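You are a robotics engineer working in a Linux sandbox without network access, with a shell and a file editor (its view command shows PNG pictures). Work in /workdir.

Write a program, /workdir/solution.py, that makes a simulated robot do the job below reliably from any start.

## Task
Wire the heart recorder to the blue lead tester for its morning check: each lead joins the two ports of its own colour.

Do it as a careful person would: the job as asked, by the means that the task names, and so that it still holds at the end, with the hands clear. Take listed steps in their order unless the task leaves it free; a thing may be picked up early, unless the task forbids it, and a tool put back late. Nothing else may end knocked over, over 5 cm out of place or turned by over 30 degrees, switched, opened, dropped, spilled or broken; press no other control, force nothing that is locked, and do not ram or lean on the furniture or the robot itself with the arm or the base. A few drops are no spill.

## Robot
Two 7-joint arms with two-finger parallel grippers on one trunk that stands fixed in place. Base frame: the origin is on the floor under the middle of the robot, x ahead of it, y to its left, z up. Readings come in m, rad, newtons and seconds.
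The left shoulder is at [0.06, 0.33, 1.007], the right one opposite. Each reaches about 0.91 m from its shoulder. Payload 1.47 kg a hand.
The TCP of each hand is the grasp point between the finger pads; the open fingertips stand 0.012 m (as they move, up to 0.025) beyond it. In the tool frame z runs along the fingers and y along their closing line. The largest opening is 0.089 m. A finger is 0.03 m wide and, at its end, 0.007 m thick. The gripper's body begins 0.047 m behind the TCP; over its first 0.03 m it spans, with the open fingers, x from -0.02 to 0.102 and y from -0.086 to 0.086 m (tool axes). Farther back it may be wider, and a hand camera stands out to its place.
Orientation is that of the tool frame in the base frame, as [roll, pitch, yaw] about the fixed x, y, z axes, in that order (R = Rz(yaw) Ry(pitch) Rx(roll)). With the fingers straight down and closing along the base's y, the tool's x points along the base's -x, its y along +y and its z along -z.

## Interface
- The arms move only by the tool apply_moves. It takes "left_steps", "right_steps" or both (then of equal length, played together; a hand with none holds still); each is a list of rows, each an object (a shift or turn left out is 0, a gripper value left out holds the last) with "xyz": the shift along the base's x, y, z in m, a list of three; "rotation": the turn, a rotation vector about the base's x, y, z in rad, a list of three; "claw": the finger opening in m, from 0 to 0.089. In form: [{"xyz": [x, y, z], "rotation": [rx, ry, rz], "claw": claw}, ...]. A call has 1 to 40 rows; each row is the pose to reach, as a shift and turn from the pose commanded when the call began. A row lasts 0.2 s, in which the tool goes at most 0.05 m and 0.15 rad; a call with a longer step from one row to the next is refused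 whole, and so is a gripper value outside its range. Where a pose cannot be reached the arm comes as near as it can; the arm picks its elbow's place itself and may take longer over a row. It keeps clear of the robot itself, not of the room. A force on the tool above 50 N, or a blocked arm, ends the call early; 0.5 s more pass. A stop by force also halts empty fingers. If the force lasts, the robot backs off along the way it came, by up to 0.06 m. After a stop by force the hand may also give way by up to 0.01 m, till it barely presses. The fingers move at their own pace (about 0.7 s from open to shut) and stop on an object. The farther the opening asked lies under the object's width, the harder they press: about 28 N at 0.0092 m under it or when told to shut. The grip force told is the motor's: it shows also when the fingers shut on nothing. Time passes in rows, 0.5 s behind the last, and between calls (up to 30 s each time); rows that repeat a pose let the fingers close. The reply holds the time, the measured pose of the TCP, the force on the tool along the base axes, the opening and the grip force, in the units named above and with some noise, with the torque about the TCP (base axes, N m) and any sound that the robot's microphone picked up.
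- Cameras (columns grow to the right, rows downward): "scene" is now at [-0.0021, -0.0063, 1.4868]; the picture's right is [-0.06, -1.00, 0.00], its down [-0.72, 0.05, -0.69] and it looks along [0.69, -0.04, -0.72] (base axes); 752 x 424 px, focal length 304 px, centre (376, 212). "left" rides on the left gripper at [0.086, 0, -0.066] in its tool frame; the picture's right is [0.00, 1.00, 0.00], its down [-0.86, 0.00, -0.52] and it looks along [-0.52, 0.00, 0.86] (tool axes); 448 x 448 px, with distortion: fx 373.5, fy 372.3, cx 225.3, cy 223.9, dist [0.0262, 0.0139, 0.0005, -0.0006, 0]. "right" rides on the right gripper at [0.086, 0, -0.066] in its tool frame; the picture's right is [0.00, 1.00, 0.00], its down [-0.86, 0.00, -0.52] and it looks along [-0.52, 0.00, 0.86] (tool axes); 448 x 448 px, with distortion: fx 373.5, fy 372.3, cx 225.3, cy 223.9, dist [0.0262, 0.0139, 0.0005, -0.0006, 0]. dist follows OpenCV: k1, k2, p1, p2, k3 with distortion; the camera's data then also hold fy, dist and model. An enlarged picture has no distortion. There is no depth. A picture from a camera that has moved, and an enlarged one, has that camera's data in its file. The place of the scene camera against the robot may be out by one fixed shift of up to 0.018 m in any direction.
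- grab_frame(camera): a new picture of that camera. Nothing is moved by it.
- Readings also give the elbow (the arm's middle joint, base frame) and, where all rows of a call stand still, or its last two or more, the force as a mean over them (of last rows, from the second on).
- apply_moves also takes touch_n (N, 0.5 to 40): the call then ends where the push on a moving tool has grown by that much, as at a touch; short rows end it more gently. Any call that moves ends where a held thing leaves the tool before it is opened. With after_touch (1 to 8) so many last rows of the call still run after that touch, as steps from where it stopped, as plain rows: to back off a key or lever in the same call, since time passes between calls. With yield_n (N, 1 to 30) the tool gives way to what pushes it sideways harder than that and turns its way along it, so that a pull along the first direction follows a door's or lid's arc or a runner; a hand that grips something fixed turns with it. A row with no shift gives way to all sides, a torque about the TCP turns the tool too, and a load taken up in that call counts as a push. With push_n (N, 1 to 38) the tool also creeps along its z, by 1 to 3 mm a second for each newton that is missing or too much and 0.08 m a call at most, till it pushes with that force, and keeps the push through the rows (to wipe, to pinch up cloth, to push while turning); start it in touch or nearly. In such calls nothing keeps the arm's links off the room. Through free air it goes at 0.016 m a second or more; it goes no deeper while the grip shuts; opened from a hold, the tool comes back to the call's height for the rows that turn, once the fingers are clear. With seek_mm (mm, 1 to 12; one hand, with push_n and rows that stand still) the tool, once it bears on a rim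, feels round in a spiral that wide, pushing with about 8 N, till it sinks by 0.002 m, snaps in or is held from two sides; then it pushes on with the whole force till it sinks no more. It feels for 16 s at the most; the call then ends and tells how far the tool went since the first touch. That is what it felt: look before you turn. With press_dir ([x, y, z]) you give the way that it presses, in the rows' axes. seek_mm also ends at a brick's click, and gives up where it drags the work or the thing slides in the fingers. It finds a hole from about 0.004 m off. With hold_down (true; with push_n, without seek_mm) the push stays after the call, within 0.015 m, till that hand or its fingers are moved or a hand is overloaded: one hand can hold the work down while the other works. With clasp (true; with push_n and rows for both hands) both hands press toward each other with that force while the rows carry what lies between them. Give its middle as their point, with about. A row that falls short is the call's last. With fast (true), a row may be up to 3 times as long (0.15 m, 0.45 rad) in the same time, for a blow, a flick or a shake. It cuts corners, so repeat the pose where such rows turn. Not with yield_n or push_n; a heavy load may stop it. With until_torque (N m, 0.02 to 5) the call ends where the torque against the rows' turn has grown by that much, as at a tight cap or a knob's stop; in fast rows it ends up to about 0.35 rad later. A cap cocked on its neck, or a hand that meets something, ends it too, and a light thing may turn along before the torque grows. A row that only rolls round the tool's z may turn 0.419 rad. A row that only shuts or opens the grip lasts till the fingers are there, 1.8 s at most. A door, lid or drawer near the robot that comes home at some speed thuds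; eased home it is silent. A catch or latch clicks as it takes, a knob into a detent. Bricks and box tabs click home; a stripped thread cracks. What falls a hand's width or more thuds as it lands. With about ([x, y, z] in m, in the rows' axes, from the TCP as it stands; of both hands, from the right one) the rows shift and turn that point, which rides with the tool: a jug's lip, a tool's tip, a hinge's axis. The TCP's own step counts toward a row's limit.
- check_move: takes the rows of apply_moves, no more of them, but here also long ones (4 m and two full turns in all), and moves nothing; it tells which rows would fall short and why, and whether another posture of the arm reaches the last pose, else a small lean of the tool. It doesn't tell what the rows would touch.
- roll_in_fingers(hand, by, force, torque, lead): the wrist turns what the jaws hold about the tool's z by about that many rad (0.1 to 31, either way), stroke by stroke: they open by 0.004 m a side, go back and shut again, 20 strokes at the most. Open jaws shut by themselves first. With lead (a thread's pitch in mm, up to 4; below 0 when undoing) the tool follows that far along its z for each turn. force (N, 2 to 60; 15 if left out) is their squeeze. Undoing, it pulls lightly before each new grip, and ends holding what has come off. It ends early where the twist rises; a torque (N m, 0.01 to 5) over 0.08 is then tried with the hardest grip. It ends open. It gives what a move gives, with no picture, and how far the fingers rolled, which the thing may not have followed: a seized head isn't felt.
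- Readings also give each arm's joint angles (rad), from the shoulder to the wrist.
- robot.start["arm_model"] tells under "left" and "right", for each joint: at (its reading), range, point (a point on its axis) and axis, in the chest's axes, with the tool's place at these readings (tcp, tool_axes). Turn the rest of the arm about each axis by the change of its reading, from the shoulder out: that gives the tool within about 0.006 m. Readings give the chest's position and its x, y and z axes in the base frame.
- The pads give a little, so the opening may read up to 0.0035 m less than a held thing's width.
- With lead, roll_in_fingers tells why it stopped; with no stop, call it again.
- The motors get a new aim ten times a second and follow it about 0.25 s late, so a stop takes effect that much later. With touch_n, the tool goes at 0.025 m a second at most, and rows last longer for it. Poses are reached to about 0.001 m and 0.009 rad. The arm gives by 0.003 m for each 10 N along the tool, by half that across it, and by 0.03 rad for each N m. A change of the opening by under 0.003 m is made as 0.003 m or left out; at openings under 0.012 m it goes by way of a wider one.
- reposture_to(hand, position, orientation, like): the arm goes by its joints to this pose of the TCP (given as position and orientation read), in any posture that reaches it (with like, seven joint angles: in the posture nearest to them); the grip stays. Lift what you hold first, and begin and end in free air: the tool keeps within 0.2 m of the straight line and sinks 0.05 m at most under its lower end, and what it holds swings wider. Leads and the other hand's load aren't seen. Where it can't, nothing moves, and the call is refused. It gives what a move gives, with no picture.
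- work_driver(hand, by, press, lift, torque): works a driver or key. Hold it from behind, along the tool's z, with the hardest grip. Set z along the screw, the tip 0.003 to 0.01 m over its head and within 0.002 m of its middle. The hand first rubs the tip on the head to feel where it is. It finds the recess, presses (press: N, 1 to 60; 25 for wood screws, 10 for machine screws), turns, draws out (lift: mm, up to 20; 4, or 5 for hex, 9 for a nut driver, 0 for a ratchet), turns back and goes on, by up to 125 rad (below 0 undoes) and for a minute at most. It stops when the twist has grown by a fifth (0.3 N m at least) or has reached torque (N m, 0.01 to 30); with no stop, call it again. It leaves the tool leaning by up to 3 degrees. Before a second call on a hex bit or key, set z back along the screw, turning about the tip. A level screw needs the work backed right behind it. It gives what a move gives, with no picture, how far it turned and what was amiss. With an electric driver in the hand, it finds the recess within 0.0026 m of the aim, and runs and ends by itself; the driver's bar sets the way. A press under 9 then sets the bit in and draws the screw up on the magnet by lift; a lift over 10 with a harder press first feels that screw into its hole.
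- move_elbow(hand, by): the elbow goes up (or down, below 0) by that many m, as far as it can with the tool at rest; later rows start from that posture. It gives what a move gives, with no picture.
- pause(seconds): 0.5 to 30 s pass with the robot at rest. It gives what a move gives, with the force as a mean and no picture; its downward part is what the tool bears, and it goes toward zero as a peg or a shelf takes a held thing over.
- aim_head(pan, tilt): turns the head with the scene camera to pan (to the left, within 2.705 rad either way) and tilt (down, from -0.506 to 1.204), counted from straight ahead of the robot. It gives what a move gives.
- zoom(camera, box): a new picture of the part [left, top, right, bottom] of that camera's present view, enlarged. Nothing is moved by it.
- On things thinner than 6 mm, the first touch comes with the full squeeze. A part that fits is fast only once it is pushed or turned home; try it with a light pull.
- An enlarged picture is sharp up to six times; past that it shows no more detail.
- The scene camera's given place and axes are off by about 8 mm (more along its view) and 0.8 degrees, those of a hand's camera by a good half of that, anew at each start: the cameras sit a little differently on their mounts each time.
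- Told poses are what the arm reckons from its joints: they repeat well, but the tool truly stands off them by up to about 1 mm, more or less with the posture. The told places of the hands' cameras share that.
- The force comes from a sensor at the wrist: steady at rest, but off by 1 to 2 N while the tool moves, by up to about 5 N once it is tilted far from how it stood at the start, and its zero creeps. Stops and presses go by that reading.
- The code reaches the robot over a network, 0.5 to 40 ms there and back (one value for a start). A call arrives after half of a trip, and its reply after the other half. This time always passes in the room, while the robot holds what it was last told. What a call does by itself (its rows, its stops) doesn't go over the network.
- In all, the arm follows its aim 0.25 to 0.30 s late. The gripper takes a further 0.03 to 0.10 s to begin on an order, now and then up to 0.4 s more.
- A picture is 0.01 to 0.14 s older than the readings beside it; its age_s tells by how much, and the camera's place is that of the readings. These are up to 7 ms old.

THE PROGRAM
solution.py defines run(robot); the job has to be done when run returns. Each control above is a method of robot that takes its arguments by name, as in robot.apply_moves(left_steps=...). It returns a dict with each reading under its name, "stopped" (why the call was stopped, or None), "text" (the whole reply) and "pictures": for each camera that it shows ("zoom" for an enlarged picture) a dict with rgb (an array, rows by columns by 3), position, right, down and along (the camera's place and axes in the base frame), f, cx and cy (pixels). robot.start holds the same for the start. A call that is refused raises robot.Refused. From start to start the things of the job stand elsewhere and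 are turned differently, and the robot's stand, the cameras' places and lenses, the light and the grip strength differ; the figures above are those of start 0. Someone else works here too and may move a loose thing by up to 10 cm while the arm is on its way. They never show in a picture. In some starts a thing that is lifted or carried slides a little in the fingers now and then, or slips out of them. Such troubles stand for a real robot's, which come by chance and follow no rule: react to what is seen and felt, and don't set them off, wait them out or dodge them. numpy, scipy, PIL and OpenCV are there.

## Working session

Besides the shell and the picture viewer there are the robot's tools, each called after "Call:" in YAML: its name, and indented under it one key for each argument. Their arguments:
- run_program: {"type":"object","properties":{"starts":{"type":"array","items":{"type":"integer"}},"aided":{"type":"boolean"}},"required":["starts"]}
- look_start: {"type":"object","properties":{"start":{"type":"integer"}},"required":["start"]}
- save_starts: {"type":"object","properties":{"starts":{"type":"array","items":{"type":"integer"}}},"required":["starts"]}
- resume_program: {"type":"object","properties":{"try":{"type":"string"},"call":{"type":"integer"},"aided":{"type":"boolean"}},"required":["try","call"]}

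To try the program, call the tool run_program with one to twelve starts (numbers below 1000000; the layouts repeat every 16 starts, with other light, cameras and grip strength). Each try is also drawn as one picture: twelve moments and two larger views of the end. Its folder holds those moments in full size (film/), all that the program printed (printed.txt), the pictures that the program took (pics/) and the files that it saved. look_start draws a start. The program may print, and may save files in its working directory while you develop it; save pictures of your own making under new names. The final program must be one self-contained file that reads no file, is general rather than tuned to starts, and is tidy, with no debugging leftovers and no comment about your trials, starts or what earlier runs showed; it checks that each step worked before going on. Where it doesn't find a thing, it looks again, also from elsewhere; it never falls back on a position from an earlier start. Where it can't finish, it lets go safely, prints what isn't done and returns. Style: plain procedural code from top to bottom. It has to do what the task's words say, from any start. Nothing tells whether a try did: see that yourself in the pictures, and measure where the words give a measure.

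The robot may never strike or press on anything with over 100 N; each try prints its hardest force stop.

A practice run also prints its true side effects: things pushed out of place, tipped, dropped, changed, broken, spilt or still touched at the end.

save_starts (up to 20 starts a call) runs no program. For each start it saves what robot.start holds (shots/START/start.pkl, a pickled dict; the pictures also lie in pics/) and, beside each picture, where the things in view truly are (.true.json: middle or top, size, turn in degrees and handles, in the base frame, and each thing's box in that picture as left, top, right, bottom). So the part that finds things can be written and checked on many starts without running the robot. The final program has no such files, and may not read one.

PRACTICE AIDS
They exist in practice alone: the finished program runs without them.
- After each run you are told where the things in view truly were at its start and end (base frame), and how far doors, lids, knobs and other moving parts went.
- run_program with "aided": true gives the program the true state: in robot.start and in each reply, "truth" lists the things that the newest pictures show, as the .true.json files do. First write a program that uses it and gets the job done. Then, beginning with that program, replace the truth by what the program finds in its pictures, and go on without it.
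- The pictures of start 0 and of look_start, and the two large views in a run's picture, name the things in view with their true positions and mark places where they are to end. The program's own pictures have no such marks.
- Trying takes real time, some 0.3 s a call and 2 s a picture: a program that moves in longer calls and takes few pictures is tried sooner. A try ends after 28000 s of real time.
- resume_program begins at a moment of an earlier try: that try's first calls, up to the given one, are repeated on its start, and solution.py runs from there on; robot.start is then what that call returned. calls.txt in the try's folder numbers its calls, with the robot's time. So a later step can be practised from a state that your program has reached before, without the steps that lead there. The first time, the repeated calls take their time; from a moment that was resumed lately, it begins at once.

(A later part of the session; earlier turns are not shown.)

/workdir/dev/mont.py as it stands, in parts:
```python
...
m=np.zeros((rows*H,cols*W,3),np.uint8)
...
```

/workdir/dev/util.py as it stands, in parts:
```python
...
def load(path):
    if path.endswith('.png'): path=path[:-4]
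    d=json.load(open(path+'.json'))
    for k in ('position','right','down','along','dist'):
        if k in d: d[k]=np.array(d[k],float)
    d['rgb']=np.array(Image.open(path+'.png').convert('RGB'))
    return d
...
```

```bash
cd /workdir; ls; ls dev runs; cat dev/util.py dev/kin.py dev/ik2.py dev/exp_common.py
```

```text
dev
pics
runs
shots
solution.py
src
start0
dev:
a.png
b.png
e1.py
e2.py
e3.py
e4.py
e5.py
e6.py
e7.py
e8.py
exp_common.py
ik2.py
kin.py
m1.py
m2.py
mont.py
montage.py
scene0.png
scene1.png
util.py

runs:
002_start0
003_start0
004_start0
005_start0
006_start0
007_start0
008_start0
009_start0
009_start2
009_start5
009_start8
010_start3
011_start3
import json, pickle, numpy as np, cv2
from PIL import Image
from scipy.spatial.transform import Rotation as Rot
def load(path):
    if path.endswith('.png'): path=path[:-4]
    d=json.load(open(path+'.json'))
    for k in ('position','right','down','along','dist'):
        if k in d: d[k]=np.array(d[k],float)
    d['rgb']=np.array(Image.open(path+'.png').convert('RGB'))
    return d
def K(p): return np.array([[p['f'],0,p['cx']],[0,p.get('fy',p['f']),p['cy']],[0,0,1.]])
def axes(p): return np.array([p['right'],p['down'],p['along']]).T
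def ray(p,u,v):
    q=cv2.undistortPoints(np.array([[[u,v]]],float),K(p),p.get('dist',np.zeros(5)))[0,0]
    d=axes(p)@np.array([q[0],q[1],1]); return d/np.linalg.norm(d)
def proj(p,X):
    c=(np.atleast_2d(X)-p['position'])@axes(p)
    return cv2.projectPoints(c,np.zeros(3),np.zeros(3),K(p),p.get('dist',np.zeros(5)))[0][:,0]
def tri(obs):
    A=np.zeros((3,3));b=np.zeros(3)
    for p,u,v in obs:
        d=ray(p,u,v);M=np.eye(3)-np.outer(d,d);A+=M;b+=M@p['position']
    return np.linalg.solve(A,b)
def onz(p,u,v,z):
    d=ray(p,u,v); return p['position']+d*(z-p['position'][2])/d[2]
def save(name,im): Image.fromarray(np.clip(im,0,255).astype(np.uint8)).save(name)
import pickle, numpy as np
from scipy.spatial.transform import Rotation as Rot
def fk(m,q,chest=np.array([0,0,1.007])):
    R=np.eye(3); t=np.zeros(3); pts=[]; axs=[]
    for p,a,d in zip(m['point'],m['axis'],np.array(q)-m['at']):
        p=np.array(p);a=np.array(a)/np.linalg.norm(a)
        pts.append(R@p+t+chest); axs.append(R@a)
        Q=Rot.from_rotvec(a*d).as_matrix()
        t=t+R@(p-Q@p); R=R@Q
    return R@np.array(m['tcp'])+t+chest, R@np.array(m['tool_axes']).T, np.array(pts), np.array(axs)
def ik(m,p,R,q0,qn=None,it=200):
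    q=np.array(q0,float); lo,hi=np.array(m['range']).T
    for i in range(it):
        P,RR,pts,axs=fk(m,q)
        e=np.r_[p-P,0.3*Rot.from_matrix(R@RR.T).as_rotvec()]
        J=np.vstack([np.cross(axs,P-pts).T,0.3*axs.T])
        Ji=J.T@np.linalg.inv(J@J.T+1e-4*np.eye(6))
        dq=Ji@e
        if qn is not None and i<it-20: dq+=0.1*(np.eye(7)-Ji@J)@(np.array(qn)-q)
        q=np.clip(q+dq*min(1,0.3/np.abs(dq).max()),lo,hi)
    return q,np.linalg.norm(e)
def rx(a): return Rot.from_euler('x',a,degrees=True).as_matrix()
def rz(a): return Rot.from_euler('z',a,degrees=True).as_matrix()
def lean(yaw,th,roll=0):
    t=np.radians(th)
    z=np.array([np.sin(t),0,-np.cos(t)]); x=np.array([np.cos(t),0,np.sin(t)])
    return rz(yaw)@rx(roll)@np.array([x,np.cross(z,x),z]).T
if __name__=='__main__':
    np.set_printoptions(precision=2,suppress=True,linewidth=200)
    for s in range(16):
        st=pickle.load(open(f'/workdir/shots/{s}/start.pkl','rb'))
        print(s,'R',np.array(st['right_joint angles']),np.array(st['right_elbow']),np.array(st['right_position']),'L',np.array(st['left_joint angles']),np.array(st['left_elbow']))
    m=pickle.load(open(f'/workdir/shots/0/start.pkl','rb'))['arm_model']['right']
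    print(fk(m,[1.08, 1.018, -0.6, 1.33, 0.195, 0.503, 0.66])[0].round(4))
    for p,yaw in [((0.55,-0.1,0.95),0),((0.576,0.12,0.77),90),((0.66,0.11,0.77),90),((0.53,0.18,0.77),90),((0.53,-0.33,0.77),-90),((0.7,-0.56,0.77),-90),((0.6,-0.55,0.77),-90),((0.56,-0.15,0.77),-90),((0.56,-0.15,0.77),90),((0.56,-0.4,0.77),90),((0.56,0.0,0.77),-90),((0.58,-0.15,0.77),170),((0.58,-0.15,0.77),-140),((0.68,0.11,0.806),0),((0.72,-0.5,0.806),0),((0.65,-0.25,0.806),0)]:
        q,e=ik(m,np.array(p),lean(yaw,40),[0.3,0.3,0,1.8,0,0.8,np.radians(20-yaw)],[0.3,0.3,0,1.8,0,0.8,np.radians(20-yaw)])
        P,R,pts,_=fk(m,q)
        print(p,yaw,q,round(e,4),'elbow',pts[3],'wrist',pts[5])
import pickle, numpy as np, time
from scipy.optimize import least_squares
from scipy.spatial.transform import Rotation
from kin import lean
m=pickle.load(open('/workdir/shots/0/start.pkl','rb'))['arm_model']['right']
chest=np.array([0,0,1.007])
def arm_points(joints):
    turns = Rotation.from_rotvec(np.array(m['axis']) * (joints - m['at'])[:, None]).as_matrix()
    axes, origin, places = np.eye(3), chest, []
    for point, turn in zip(np.array(m['point']), turns):
        places.append((origin + axes @ point, axes))
        origin = origin + axes @ (point - turn @ point)
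        axes = axes @ turn
    elbow, ea = places[3]
    return origin + axes @ m['tcp'], axes @ np.array(m['tool_axes']).T, elbow, elbow - 0.125 * ea @ m['axis'][3], places[5][0]
def posture(p,R,seed=None,bent=True):
    def cost(q):
        tcp,axes,elbow,housing,wrist=arm_points(q)
        return np.r_[1000*(tcp-p),300*Rotation.from_matrix(axes@R.T).as_rotvec(),
            60*max(0,-0.42-housing[1]), 60*max(0,-0.36-elbow[1]), 5*bent*max(0,0.45-q[5]), 0.6*q[4], 4*max(0,abs(q[4])-1.4), 0.6*q[2], 10*max(0,abs(q[6])-2.75),5*max(0,0.7-q[3])]
    az=np.arctan2(p[1]+0.33,p[0]-0.06); yaw=np.arctan2(R[1,0],R[0,0])
    lo,hi=np.array(m['range']).T
    if seed is None: seed=np.clip([az,0.5,0,1.8,0,0.8 if bent else -0.3,az-yaw],lo+0.05,hi-0.05)
    s=least_squares(cost,seed,bounds=(lo+0.02,hi-0.02),xtol=1e-4,ftol=1e-5,max_nfev=200)
    return s.x,np.linalg.norm(s.fun[:6]),np.linalg.norm(s.fun[6:]),s.nfev
np.set_printoptions(precision=2,suppress=True,linewidth=200)
L=[((0.576,0.12,0.77),90),((0.66,0.11,0.77),90),((0.53,0.18,0.77),90),((0.56,-0.02,0.77),90),((0.53,-0.33,0.77),-90),((0.7,-0.56,0.77),-90),((0.6,-0.55,0.77),-90),((0.56,-0.15,0.77),-90),((0.56,-0.15,0.77),90),((0.56,-0.4,0.77),90),((0.56,0.0,0.77),-90),((0.58,-0.15,0.77),170),((0.58,-0.15,0.77),-140),((0.56,-0.15,0.77),30),((0.56,-0.25,0.77),-30)]
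L+=[((x,y,0.806),0) for x in (0.6,0.66) for y in (0.11,0.0,-0.1,-0.17,-0.25,-0.33,-0.4,-0.5)]
for th in (40,30):
  print(th)
  for p,yaw in L:
    t=time.time(); q,e,c,n=posture(np.array(p),lean(yaw,th)); t=time.time()-t
    _,_,el,ho,wr=arm_points(q)
    print(p,yaw,q,'%.2f %.2f %d %.2fs'%(e,c,n,t),'el',el,'ho',ho[1].round(2),'wr',wr)
import numpy as np, time, pickle
from scipy.spatial.transform import Rotation as Rot
DOWN = np.array([[-1.,0,0],[0,1,0],[0,0,-1]])
Z=np.array([0,0,1.])
def rx(a): return Rot.from_euler('x',a,degrees=True).as_matrix()
def ry(a): return Rot.from_euler('y',a,degrees=True).as_matrix()
def rz(a): return Rot.from_euler('z',a,degrees=True).as_matrix()
def lean(yaw,th,roll=0):
    t=np.radians(th)
    z=np.array([np.sin(t),0,-np.cos(t)]); x=np.array([np.cos(t),0,np.sin(t)])
    return rz(yaw)@rx(roll)@np.array([x,np.cross(z,x),z]).T
S={}
def init(robot):
    S['robot']=robot; S['r']=robot.start
    for h in ('left','right'): S[h]=pose(h)
def pose(h):
    r=S['r']
    return np.array(r[h+'_position']), Rot.from_euler('xyz',r[h+'_orientation']).as_matrix()
def show(h,tag=''):
    r=S['r']
    print(tag,h,'t',r['time_s'],'p',r[h+'_position'],'o',r[h+'_orientation'],'F',r[h+'_force'],r.get(h+'_mean force'),'T',r[h+'_ft_torque'],'gap',r[h+'_finger_gap'],r[h+'_gripper_force'],*(('el',r[h+'_elbow'],'q',r[h+'_joint angles']) if S.get('q') else ()),'stop',r['stopped'])
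    extra=[l for l in r['text'].split('\n') if not l.startswith(('left_','right_','left joints','right joints','time_s','chest','head'))]
    if extra: print('    ',extra)
def move(h,p,R,claw=None,step=0.04,hold=0,**kw):
    p0,R0=pose(h)
    d=np.array(p)-p0; w=Rot.from_matrix(R@R0.T).as_rotvec()
    n=int(max(1,np.ceil(np.linalg.norm(d)/step),np.ceil(np.linalg.norm(w)/0.14)))
    rows=[{'xyz':list(d*min(1,(i+1)/n)),'rotation':list(w*min(1,(i+1)/n))} for i in range(n+hold)]
    if claw is not None:
        for r in rows: r['claw']=claw
    S['r']=S['robot'].apply_moves(**{h+'_steps':rows},**kw)
    show(h,'move '+str(np.round(p,4)))
    return S['r']
def rel(h,d,n=1,claw=None,hold=0,**kw):
    d=np.array(d,float)
    rows=[{'xyz':list(d*min(1,(i+1)/n))} for i in range(n+hold)]
    if claw is not None:
        for r in rows: r['claw']=claw
    S['r']=S['robot'].apply_moves(**{h+'_steps':rows},**kw)
    show(h,'rel '+str(np.round(d,4)))
    return S['r']
def look_pose(cam,target,up=Z):
    # tool pose such that the hand camera sits at cam and looks at target
    a=np.array(target,float)-cam; a/=np.linalg.norm(a)
    r=np.cross(a,up); r/=np.linalg.norm(r); d=np.cross(a,r)
    C=np.array([[0,1,0],[-0.855,0,-0.5187],[-0.5187,0,0.855]]).T
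    R=np.array([r,d,a]).T@C.T
    return np.array(cam)-R@np.array([0.086,0,-0.066]),R
def zoom_at(cam,X,half):
    rb=S['robot']
    h=cam
    p,R=pose(h); c=p+R@np.array([0.086,0,-0.066])
    C=R@np.array([[0,1,0],[-0.855,0,-0.5187],[-0.5187,0,0.855]]).T
    q=(np.array(X)-c)@C
    u,v=225.3+373.5*q[0]/q[2],223.9+372.3*q[1]/q[2]
    u=min(max(u,half),448-half); v=min(max(v,half),448-half)
    return rb.zoom(camera=cam,box=[int(u-half),int(v-half),int(u+half),int(v+half)])
def truth(r,name):
    return [t for t in r.get('truth',[]) if name in t['name']]
def tr(r,*names):
    print('   TRUTH',[(t['name'],t['centre'],t.get('yaw'),t.get('tilt')) for t in r.get('truth',[]) if any(n in t['name'] for n in names)])
def repost(h,p,R,like=None):
    kw={} if like is None else {'like':like}
    S['r']=S['robot'].reposture_to(hand=h,position=[float(v) for v in p],orientation=[float(v) for v in Rot.from_matrix(R).as_euler('xyz')],**kw)
    show(h,'repost')
    return S['r']
```

View /workdir/start0/pics/000_scene.png

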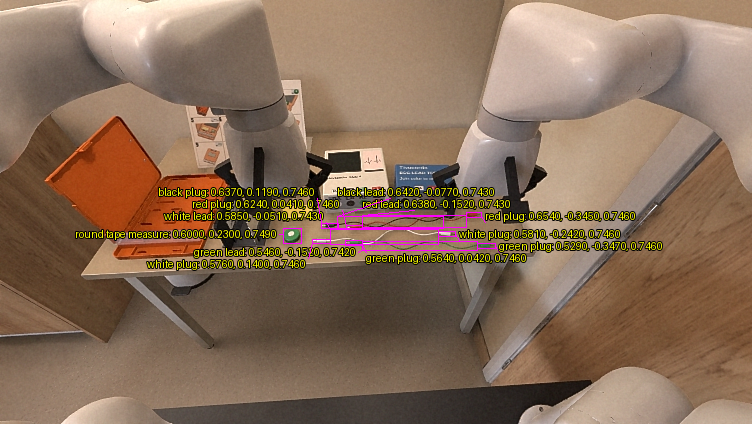

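```bash
cd /workdir; cat dev/mont.py; for d in runs/009_start2 runs/010_start3 runs/011_start3 runs/005_start0; do echo $d; ls $d/pics | grep png | tr '\n' ' '; echo; done; cat dev/e8.py; ls shots/0 shots/0/pics; python3 -c "
import json
d=json.load(open('shots/3/pics/000_scene.true.json'))
print(json.dumps(d)[:3000])"
```

```text
import sys, numpy as np, cv2
from PIL import Image
# usage: mont.py out cols scale files...
out=sys.argv[1]; cols=int(sys.argv[2]); sc=float(sys.argv[3]); fs=sys.argv[4:]
ims=[]
for f in fs:
    im=np.array(Image.open(f).convert('RGB'))
    if sc!=1: im=cv2.resize(im,None,fx=sc,fy=sc,interpolation=cv2.INTER_CUBIC if sc>1 else cv2.INTER_AREA)
    im=im.copy(); cv2.putText(im,'/'.join(f.split('/')[-1:])[:-4],(4,14),0,0.45,(255,255,0),1)
    ims.append(im)
H=max(i.shape[0] for i in ims); W=max(i.shape[1] for i in ims)
rows=(len(ims)+cols-1)//cols
m=np.zeros((rows*H,cols*W,3),np.uint8)
for k,im in enumerate(ims):
    m[(k//cols)*H:(k//cols)*H+im.shape[0],(k%cols)*W:(k%cols)*W+im.shape[1]]=im
Image.fromarray(m).save(out)
runs/009_start2
000_left.png 000_right.png 000_scene.png 005_right.png 006_scene.png 
runs/010_start3
000_left.png 000_right.png 000_scene.png 
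runs/011_start3
000_left.png 000_right.png 000_scene.png 005_zoom.png 007_zoom.png 010_zoom.png 012_zoom.png 013_left.png 
runs/005_start0
035_zoom.png 040_zoom.png 046_zoom.png 052_zoom.png 
def run(robot):
    init(robot); S['q']=1
    repost('right',[0.6,-0.2,0.95],lean(0,0),like=[0.3,0,0,1.8,0,1.2,0.3])
    p,R=look_pose(np.array([0.35,0.05,1.03]),[0.6,-0.2,1.03],up=-Z)
    repost('left',p,R)
    for yaw in (-45,45):
        for claw in (0.012,0.03):
            move('right',[0.6,-0.2,0.95],lean(yaw,0),claw=claw,hold=4)
            zoom_at('left',[0.6,-0.2,1.03],125)
    robot.grab_frame(camera='left')
    repost('left',[0.35,0.35,1.1],DOWN)
    for p,yaw in [((0.55,-0.1,0.95),0),((0.576,0.12,0.8),90),((0.6,0.09,0.82),0),((0.53,-0.33,0.8),-90),((0.6,-0.25,0.82),0),((0.6,0.1,0.8),90),((0.6,-0.03,0.82),0),((0.56,-0.15,0.8),-90),((0.6,-0.12,0.82),0),((0.56,-0.15,0.8),90),((0.6,-0.12,0.82),0),((0.58,-0.15,0.8),-140),((0.6,-0.12,0.82),0)]:
        move('right',p,lean(yaw,40))
    S['r']=robot.move_elbow(hand='right',by=0.2); show('right','elbow')
shots/0:
pics
start.pkl

shots/0/pics:
000_left.json
000_left.png
000_left.true.json
000_right.json
000_right.png
000_right.true.json
000_scene.json
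000_scene.png
000_scene.true.json
{"time_s": 0.0, "things": [{"name": "green lead", "centre": [0.551, -0.2, 0.742], "corners": [[0.557, -0.372, 0.746], [0.557, -0.372, 0.746], [0.545, -0.028, 0.746], [0.545, -0.028, 0.746]], "top_z": 0.746, "box": [322, 210, 426, 239]}, {"name": "green plug", "centre": [0.544, -0.004, 0.746], "size": [0.012, 0.012, 0.052], "yaw": 8.0, "tilt": 90, "foot_top_z": [0.74, 0.753], "box": [304, 238, 322, 244]}, {"name": "green plug", "centre": [0.557, -0.396, 0.746], "size": [0.012, 0.012, 0.052], "yaw": 8.0, "tilt": 90, "foot_top_z": [0.74, 0.752], "box": [426, 206, 435, 211]}, {"name": "white lead", "centre": [0.582, -0.093, 0.742], "corners": [[0.585, -0.265, 0.746], [0.585, -0.265, 0.746], [0.579, 0.079, 0.746], [0.579, 0.079, 0.746]], "top_z": 0.746, "box": [284, 211, 392, 239]}, {"name": "white plug", "centre": [0.578, 0.103, 0.746], "size": [0.012, 0.012, 0.052], "yaw": 7.0, "tilt": 90, "foot_top_z": [0.74, 0.753], "box": [266, 238, 284, 244]}, {"name": "white plug", "centre": [0.585, -0.289, 0.746], "size": [0.012, 0.012, 0.052], "yaw": 7.0, "tilt": 90, "foot_top_z": [0.74, 0.752], "box": [391, 207, 407, 212]}, {"name": "red lead", "centre": [0.628, -0.075, 0.742], "corners": [[0.629, -0.247, 0.746], [0.629, -0.247, 0.746], [0.626, 0.097, 0.746], [0.626, 0.097, 0.746]], "top_z": 0.746, "box": [276, 203, 382, 229]}, {"name": "red plug", "centre": [0.626, 0.121, 0.746], "size": [0.012, 0.012, 0.052], "yaw": 6.0, "tilt": 90, "foot_top_z": [0.74, 0.753], "box": [259, 227, 276, 233]}, {"name": "red plug", "centre": [0.63, -0.271, 0.746], "size": [0.012, 0.012, 0.052], "yaw": 7.0, "tilt": 90, "foot_top_z": [0.74, 0.752], "box": [382, 199, 397, 204]}, {"name": "black lead", "centre": [0.658, -0.078, 0.742], "corners": [[0.658, -0.25, 0.746], [0.658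, -0.25, 0.746], [0.658, 0.094, 0.746], [0.658, 0.094, 0.746]], "top_z": 0.746, "box": [276, 197, 380, 221]}, {"name": "black plug", "centre": [0.658, 0.118, 0.746], "size": [0.012, 0.012, 0.052], "yaw": 5.0, "tilt": 90, "foot_top_z": [0.74, 0.753], "box": [259, 219, 276, 225]}, {"name": "black plug", "centre": [0.658, -0.274, 0.746], "size": [0.012, 0.012, 0.052], "yaw": 6.0, "tilt": 90, "foot_top_z": [0.74, 0.753], "box": [380, 193, 395, 198]}, {"name": "round tape measure", "centre": [0.6, 0.23, 0.749], "size": [0.05, 0.05, 0.018], "yaw": -90.0, "tilt": 0, "foot_top_z": [0.74, 0.757], "box": [219, 237, 239, 254]}, {"name": "rounds card", "centre": [0.645, 0.328, 0.797], "size": [0.152, 0.102, 0.001], "yaw": 180.0, "tilt": 88, "foot_top_z": [0.746, 0.848], "box": [174, 201, 196, 264]}, {"name": "thick memo pad", "centre": [0.695, 0.223, 0.748], "size": [0.096, 0.054, 0.016], "yaw": -87.0, "tilt": 0, "foot_top_z": [0.74, 0.756], "box": [215, 209, 250, 233]}, {"name": "small ward tablet", "centre": [0.645, 0.405, 0.802], "size": [0.186, 0.112, 0.011], "yaw": 180.0, "tilt": 90, "foot_top_z": [0.746, 0.858], "box": [135, 201, 172, 275]}]}
```

```bash
cd /workdir; grep -v TRUTH runs/011_start3/printed.txt | sed -e 's/ F \[.*gap/ gap/' | cut -c1-260; python3 -c "
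import pickle,numpy as np
st=pickle.load(open('shots/0/start.pkl','rb')); print(st.keys()); m=st['arm_model']['right']
for k in m: print(k,m[k])
print({k:v for k,v in st['pictures']['right'].items() if k!='rgb'})"; python3 dev/mont.py dev/a.png 3 1 runs/009_start0/pics/005_right.png runs/009_start2/pics/005_right.png runs/009_start5/pics/005_right.png runs/005_start0/pics/035_zoom.png runs/005_start0/pics/040_zoom.png runs/005_start0/pics/046_zoom.png
```

```text
repost right t 3.6 p [0.5999, -0.1996, 0.9496] o [3.14, -0.001, 0.005] gap 0.0887 0.0 el [0.1929, -0.2999, 1.2718] q [0.211, 0.298, 0.031, 1.71, -0.012, 1.133, 0.241] stop None
repost left t 8.2 p [0.4214, -0.0221, 1.0693] o [-3.141, 1.028, 2.354] gap 0.0887 0.1 el [0.048, 0.3501, 1.3038] q [0.976, -0.255, -0.024, 2.238, 2.321, -0.197, 0.89] stop None
move [ 0.6  -0.2   0.95] right t 10.8 p [0.6004, -0.2002, 0.9506] o [3.141, -0.001, -0.791] gap 0.0116 0.1 el [0.1921, -0.2939, 1.2721] q [0.288, 0.298, -0.058, 1.707, 0.016, 1.134, 1.016] stop None
move [ 0.6  -0.2   0.95] right t 12.4 p [0.6004, -0.2001, 0.9497] o [3.141, -0.002, -0.782] gap 0.0296 0.0 el [0.1921, -0.294, 1.271] q [0.286, 0.3, -0.056, 1.71, 0.016, 1.133, 1.007] stop None
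move [ 0.6  -0.2   0.95] right t 16.2 p [0.5997, -0.1993, 0.9501] o [-3.141, 0.004, 0.787] gap 0.0116 0.1 el [0.1948, -0.306, 1.2707] q [0.127, 0.302, 0.127, 1.709, -0.044, 1.138, -0.52] stop None
move [ 0.6  -0.2   0.95] right t 17.8 p [0.6002, -0.2005, 0.9498] o [-3.141, 0.004, 0.787] gap 0.0296 0.1 el [0.1948, -0.306, 1.2707] q [0.126, 0.302, 0.126, 1.707, -0.044, 1.138, -0.524] stop None
repost left t 20.9 p [0.3498, 0.3502, 1.1003] o [-3.138, 0.004, 3.141] gap 0.0887 0.1 el [-0.0469, 0.2209, 1.262] q [-0.663, -0.7, 0.379, 2.208, 0.246, 1.595, 2.779] stop None
move [ 0.55 -0.1   0.95] right t 23.1 p [0.5506, -0.1004, 0.9501] o [-3.138, -0.703, -0.007] gap 0.0296 0.0 el [0.103, -0.308, 1.3011] q [0.265, -0.014, 0.19, 2.321, -1.016, 0.34, 1.353] stop None
move [0.576 0.12  0.8  ] right t 26.2 p [0.5759, 0.1197, 0.8002] o [-3.133, -0.695, 1.567] gap 0.0296 0.1 el [0.35, -0.364, 1.064] q [-0.283, 1.304, 1.171, 1.613, -0.859, 0.555, -0.651] stop None
move [0.6  0.09 0.82] right t 29.2 p [0.6, 0.0902, 0.8205] o [3.14, -0.705, 0.0] gap 0.0296 0.1 el [0.212, -0.1658, 1.2039] q [0.866, 0.674, -0.173, 1.707, -1.026, 0.421, 1.644] stop None
move [ 0.53 -0.33  0.8 ] right t 32.1 p [0.5295, -0.3293, 0.7991] o [-3.141, -0.691, -1.566] gap 0.0296 0.0 el [0.206, -0.2382, 1.2501] q [0.698, 0.454, -0.463, 2.108, -0.607, 0.911, 2.272] stop None
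move [ 0.6  -0.25  0.82] right t 35.2 p [0.6005, -0.2507, 0.8199] o [3.138, -0.705, -0.002] gap 0.0296 0.2 el [0.2099, -0.2979, 1.262] q [0.286, 0.367, -0.213, 2.084, -2.48, 0.003, 2.597] stop None
move [0.6 0.1 0.8] right t 36.9 p [0.5998, -0.2491, 0.8204] o [3.127, -0.701, 0.003] gap 0.0296 0.0 el [0.2069, -0.3749, 1.2621] q [-0.482, 0.386, 0.562, 2.204, -2.08, 0.223, 1.991] stop stopped in row 1 (right hand): the arm was blocked (forearm on something 
     ['the right forearm leant on something, up to 51 N', 'stops so far: 1', 'stopped in row 1 (right hand): the arm was blocked (forearm on something outside); the commanded pose is now the measured one']
move [ 0.6  -0.03  0.82] right t 38.7 p [0.6007, -0.0319, 0.8195] o [-3.138, -0.701, -0.007] gap 0.0296 0.1 el [0.2588, -0.3091, 1.2269] q [-0.061, 0.593, 0.679, 1.983, -1.674, 0.616, 1.866] stop None
     ['the right forearm leant on something, up to 11 N', 'stops so far: 1']
move [ 0.56 -0.15  0.8 ] right t 41.6 p [0.5592, -0.1492, 0.7999] o [3.138, -0.693, -1.562] gap 0.0296 0.1 el [0.294, -0.266, 1.18] q [0.147, 0.799, 0.583, 1.56, -0.922, 1.518, 2.608] stop None
     ['stops so far: 1']
move [ 0.6  -0.12  0.82] right t 44.6 p [0.6002, -0.1205, 0.8201] o [-3.136, -0.704, -0.003] gap 0.0296 0.1 el [0.2331, -0.338, 1.249] q [-0.225, 0.468, 0.62, 2.128, -1.806, 0.431, 1.916] stop None
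     ['stops so far: 1']
move [ 0.56 -0.15  0.8 ] right t 47.0 p [0.5834, -0.1263, 0.8159] o [3.131, -0.708, 0.567] gap 0.0296 0.0 el [0.246, -0.3709, 1.2358] q [-0.379, 0.545, 0.616, 2.03, -2.409, -0.007, 1.911] stop stopped in row 6 (right hand): the arm was blocked; the commanded p
     ['the right forearm leant on something, up to 54 N', 'hardest press of base, trunk or arm so far: 50 N', 'stops so far: 2', 'stopped in row 6 (right hand): the arm was blocked; the commanded pose is now the measured one']
move [ 0.6  -0.12  0.82] right t 48.6 p [0.6, -0.1204, 0.82] o [-3.136, -0.696, -0.009] gap 0.0296 0.0 el [0.2279, -0.325, 1.2521] q [-0.12, 0.442, 0.503, 2.122, -1.772, 0.384, 1.922] stop None
     ['hardest press of base, trunk or arm so far: 50 N', 'stops so far: 2']
move [ 0.58 -0.15  0.8 ] right t 53.0 p [0.5804, -0.1495, 0.8007] o [3.138, -0.698, -2.437] gap 0.0296 0.0 el [0.333, -0.2239, 1.063] q [0.318, 1.213, 0.304, 0.67, -0.428, 1.972, 2.941] stop None
     ['hardest press of base, trunk or arm so far: 50 N', 'stops so far: 2']
move [ 0.6  -0.12  0.82] right t 57.1 p [0.5994, -0.1196, 0.8198] o [3.135, -0.702, 0.005] gap 0.0296 0.1 el [0.2269, -0.32, 1.253] q [-0.079, 0.433, 0.461, 2.122, -1.772, 0.377, 1.927] stop None
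     ['hardest press of base, trunk or arm so far: 50 N', 'stops so far: 2']
elbow right t 58.0 p [0.5994, -0.1199, 0.8196] o [3.134, -0.702, 0.004] gap 0.0296 0.1 el [0.2269, -0.32, 1.253] q [-0.079, 0.433, 0.461, 2.122, -1.772, 0.377, 1.929] stop None
     ['right hand out of reach, approached as far as the arm can: row 1', 'hardest press of base, trunk or arm so far: 50 N', 'stops so far: 2']
dict_keys(['stopped', 'text', 'time_s', 'left_position', 'left_orientation', 'left_force', 'left_ft_torque', 'left_finger_gap', 'left_gripper_force', 'left_joint angles', 'left_elbow', 'right_position', 'right_orientation', 'right_force', 'right_ft_torque', 'right_finger_gap', 'right_gripper_force', 'right_joint angles', 'right_elbow', 'chest position', 'chest axes', 'head pan, tilt', 'pictures', 'arm_model'])
at [0.43633, -0.5243, 0.02461, 2.13384, 0.01239, 1.53153, -2.68397]
range [[-3.05433, 3.05433], [-2.02458, 2.05949], [-3.05433, 3.05433], [-0.05236, 3.15905], [-3.05433, 3.05433], [-1.65806, 3.10669], [-3.05433, 3.05433]]
point [[0.06, -0.33, 0.0], [0.06, -0.33, 0.0], [-0.0729, -0.392, 0.2536], [-0.0323, -0.3716, 0.2799], [0.2771, -0.2183, 0.344], [0.2771, -0.2183, 0.344], [0.3453, -0.1848, 0.2471]]
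axis [[0.0, 0.0, 1.0], [-0.4226, 0.9063, 0.0], [-0.4537, -0.2116, 0.8657], [-0.4418, 0.897, -0.0123], [0.8966, 0.4411, -0.0389], [-0.4415, 0.8973, 0.0], [0.0003, 0.0001, -1.0]]
slides [False, False, False, False, False, False, False]
tcp [0.3453, -0.1848, 0.0973]
tool_axes [[-1.0, 0.0005, -0.0003], [0.0005, 1.0, 0.0001], [0.0003, 0.0001, -1.0]]
{'position': array([ 0.2582, -0.1847,  1.1701]), 'right': array([-3.e-04,  1.e+00,  9.e-04]), 'down': array([ 8.550e-01, -2.000e-04,  5.187e-01]), 'along': array([ 0.5187,  0.0009, -0.855 ]), 'f': 373.5, 'cx': 225.3, 'cy': 223.9, 'fy': 372.3, 'dist': array([ 0.0262,  0.0139,  0.0005, -0.0006,  0.    ]), 'model': 'radial', 'age_s': 0.033}
```

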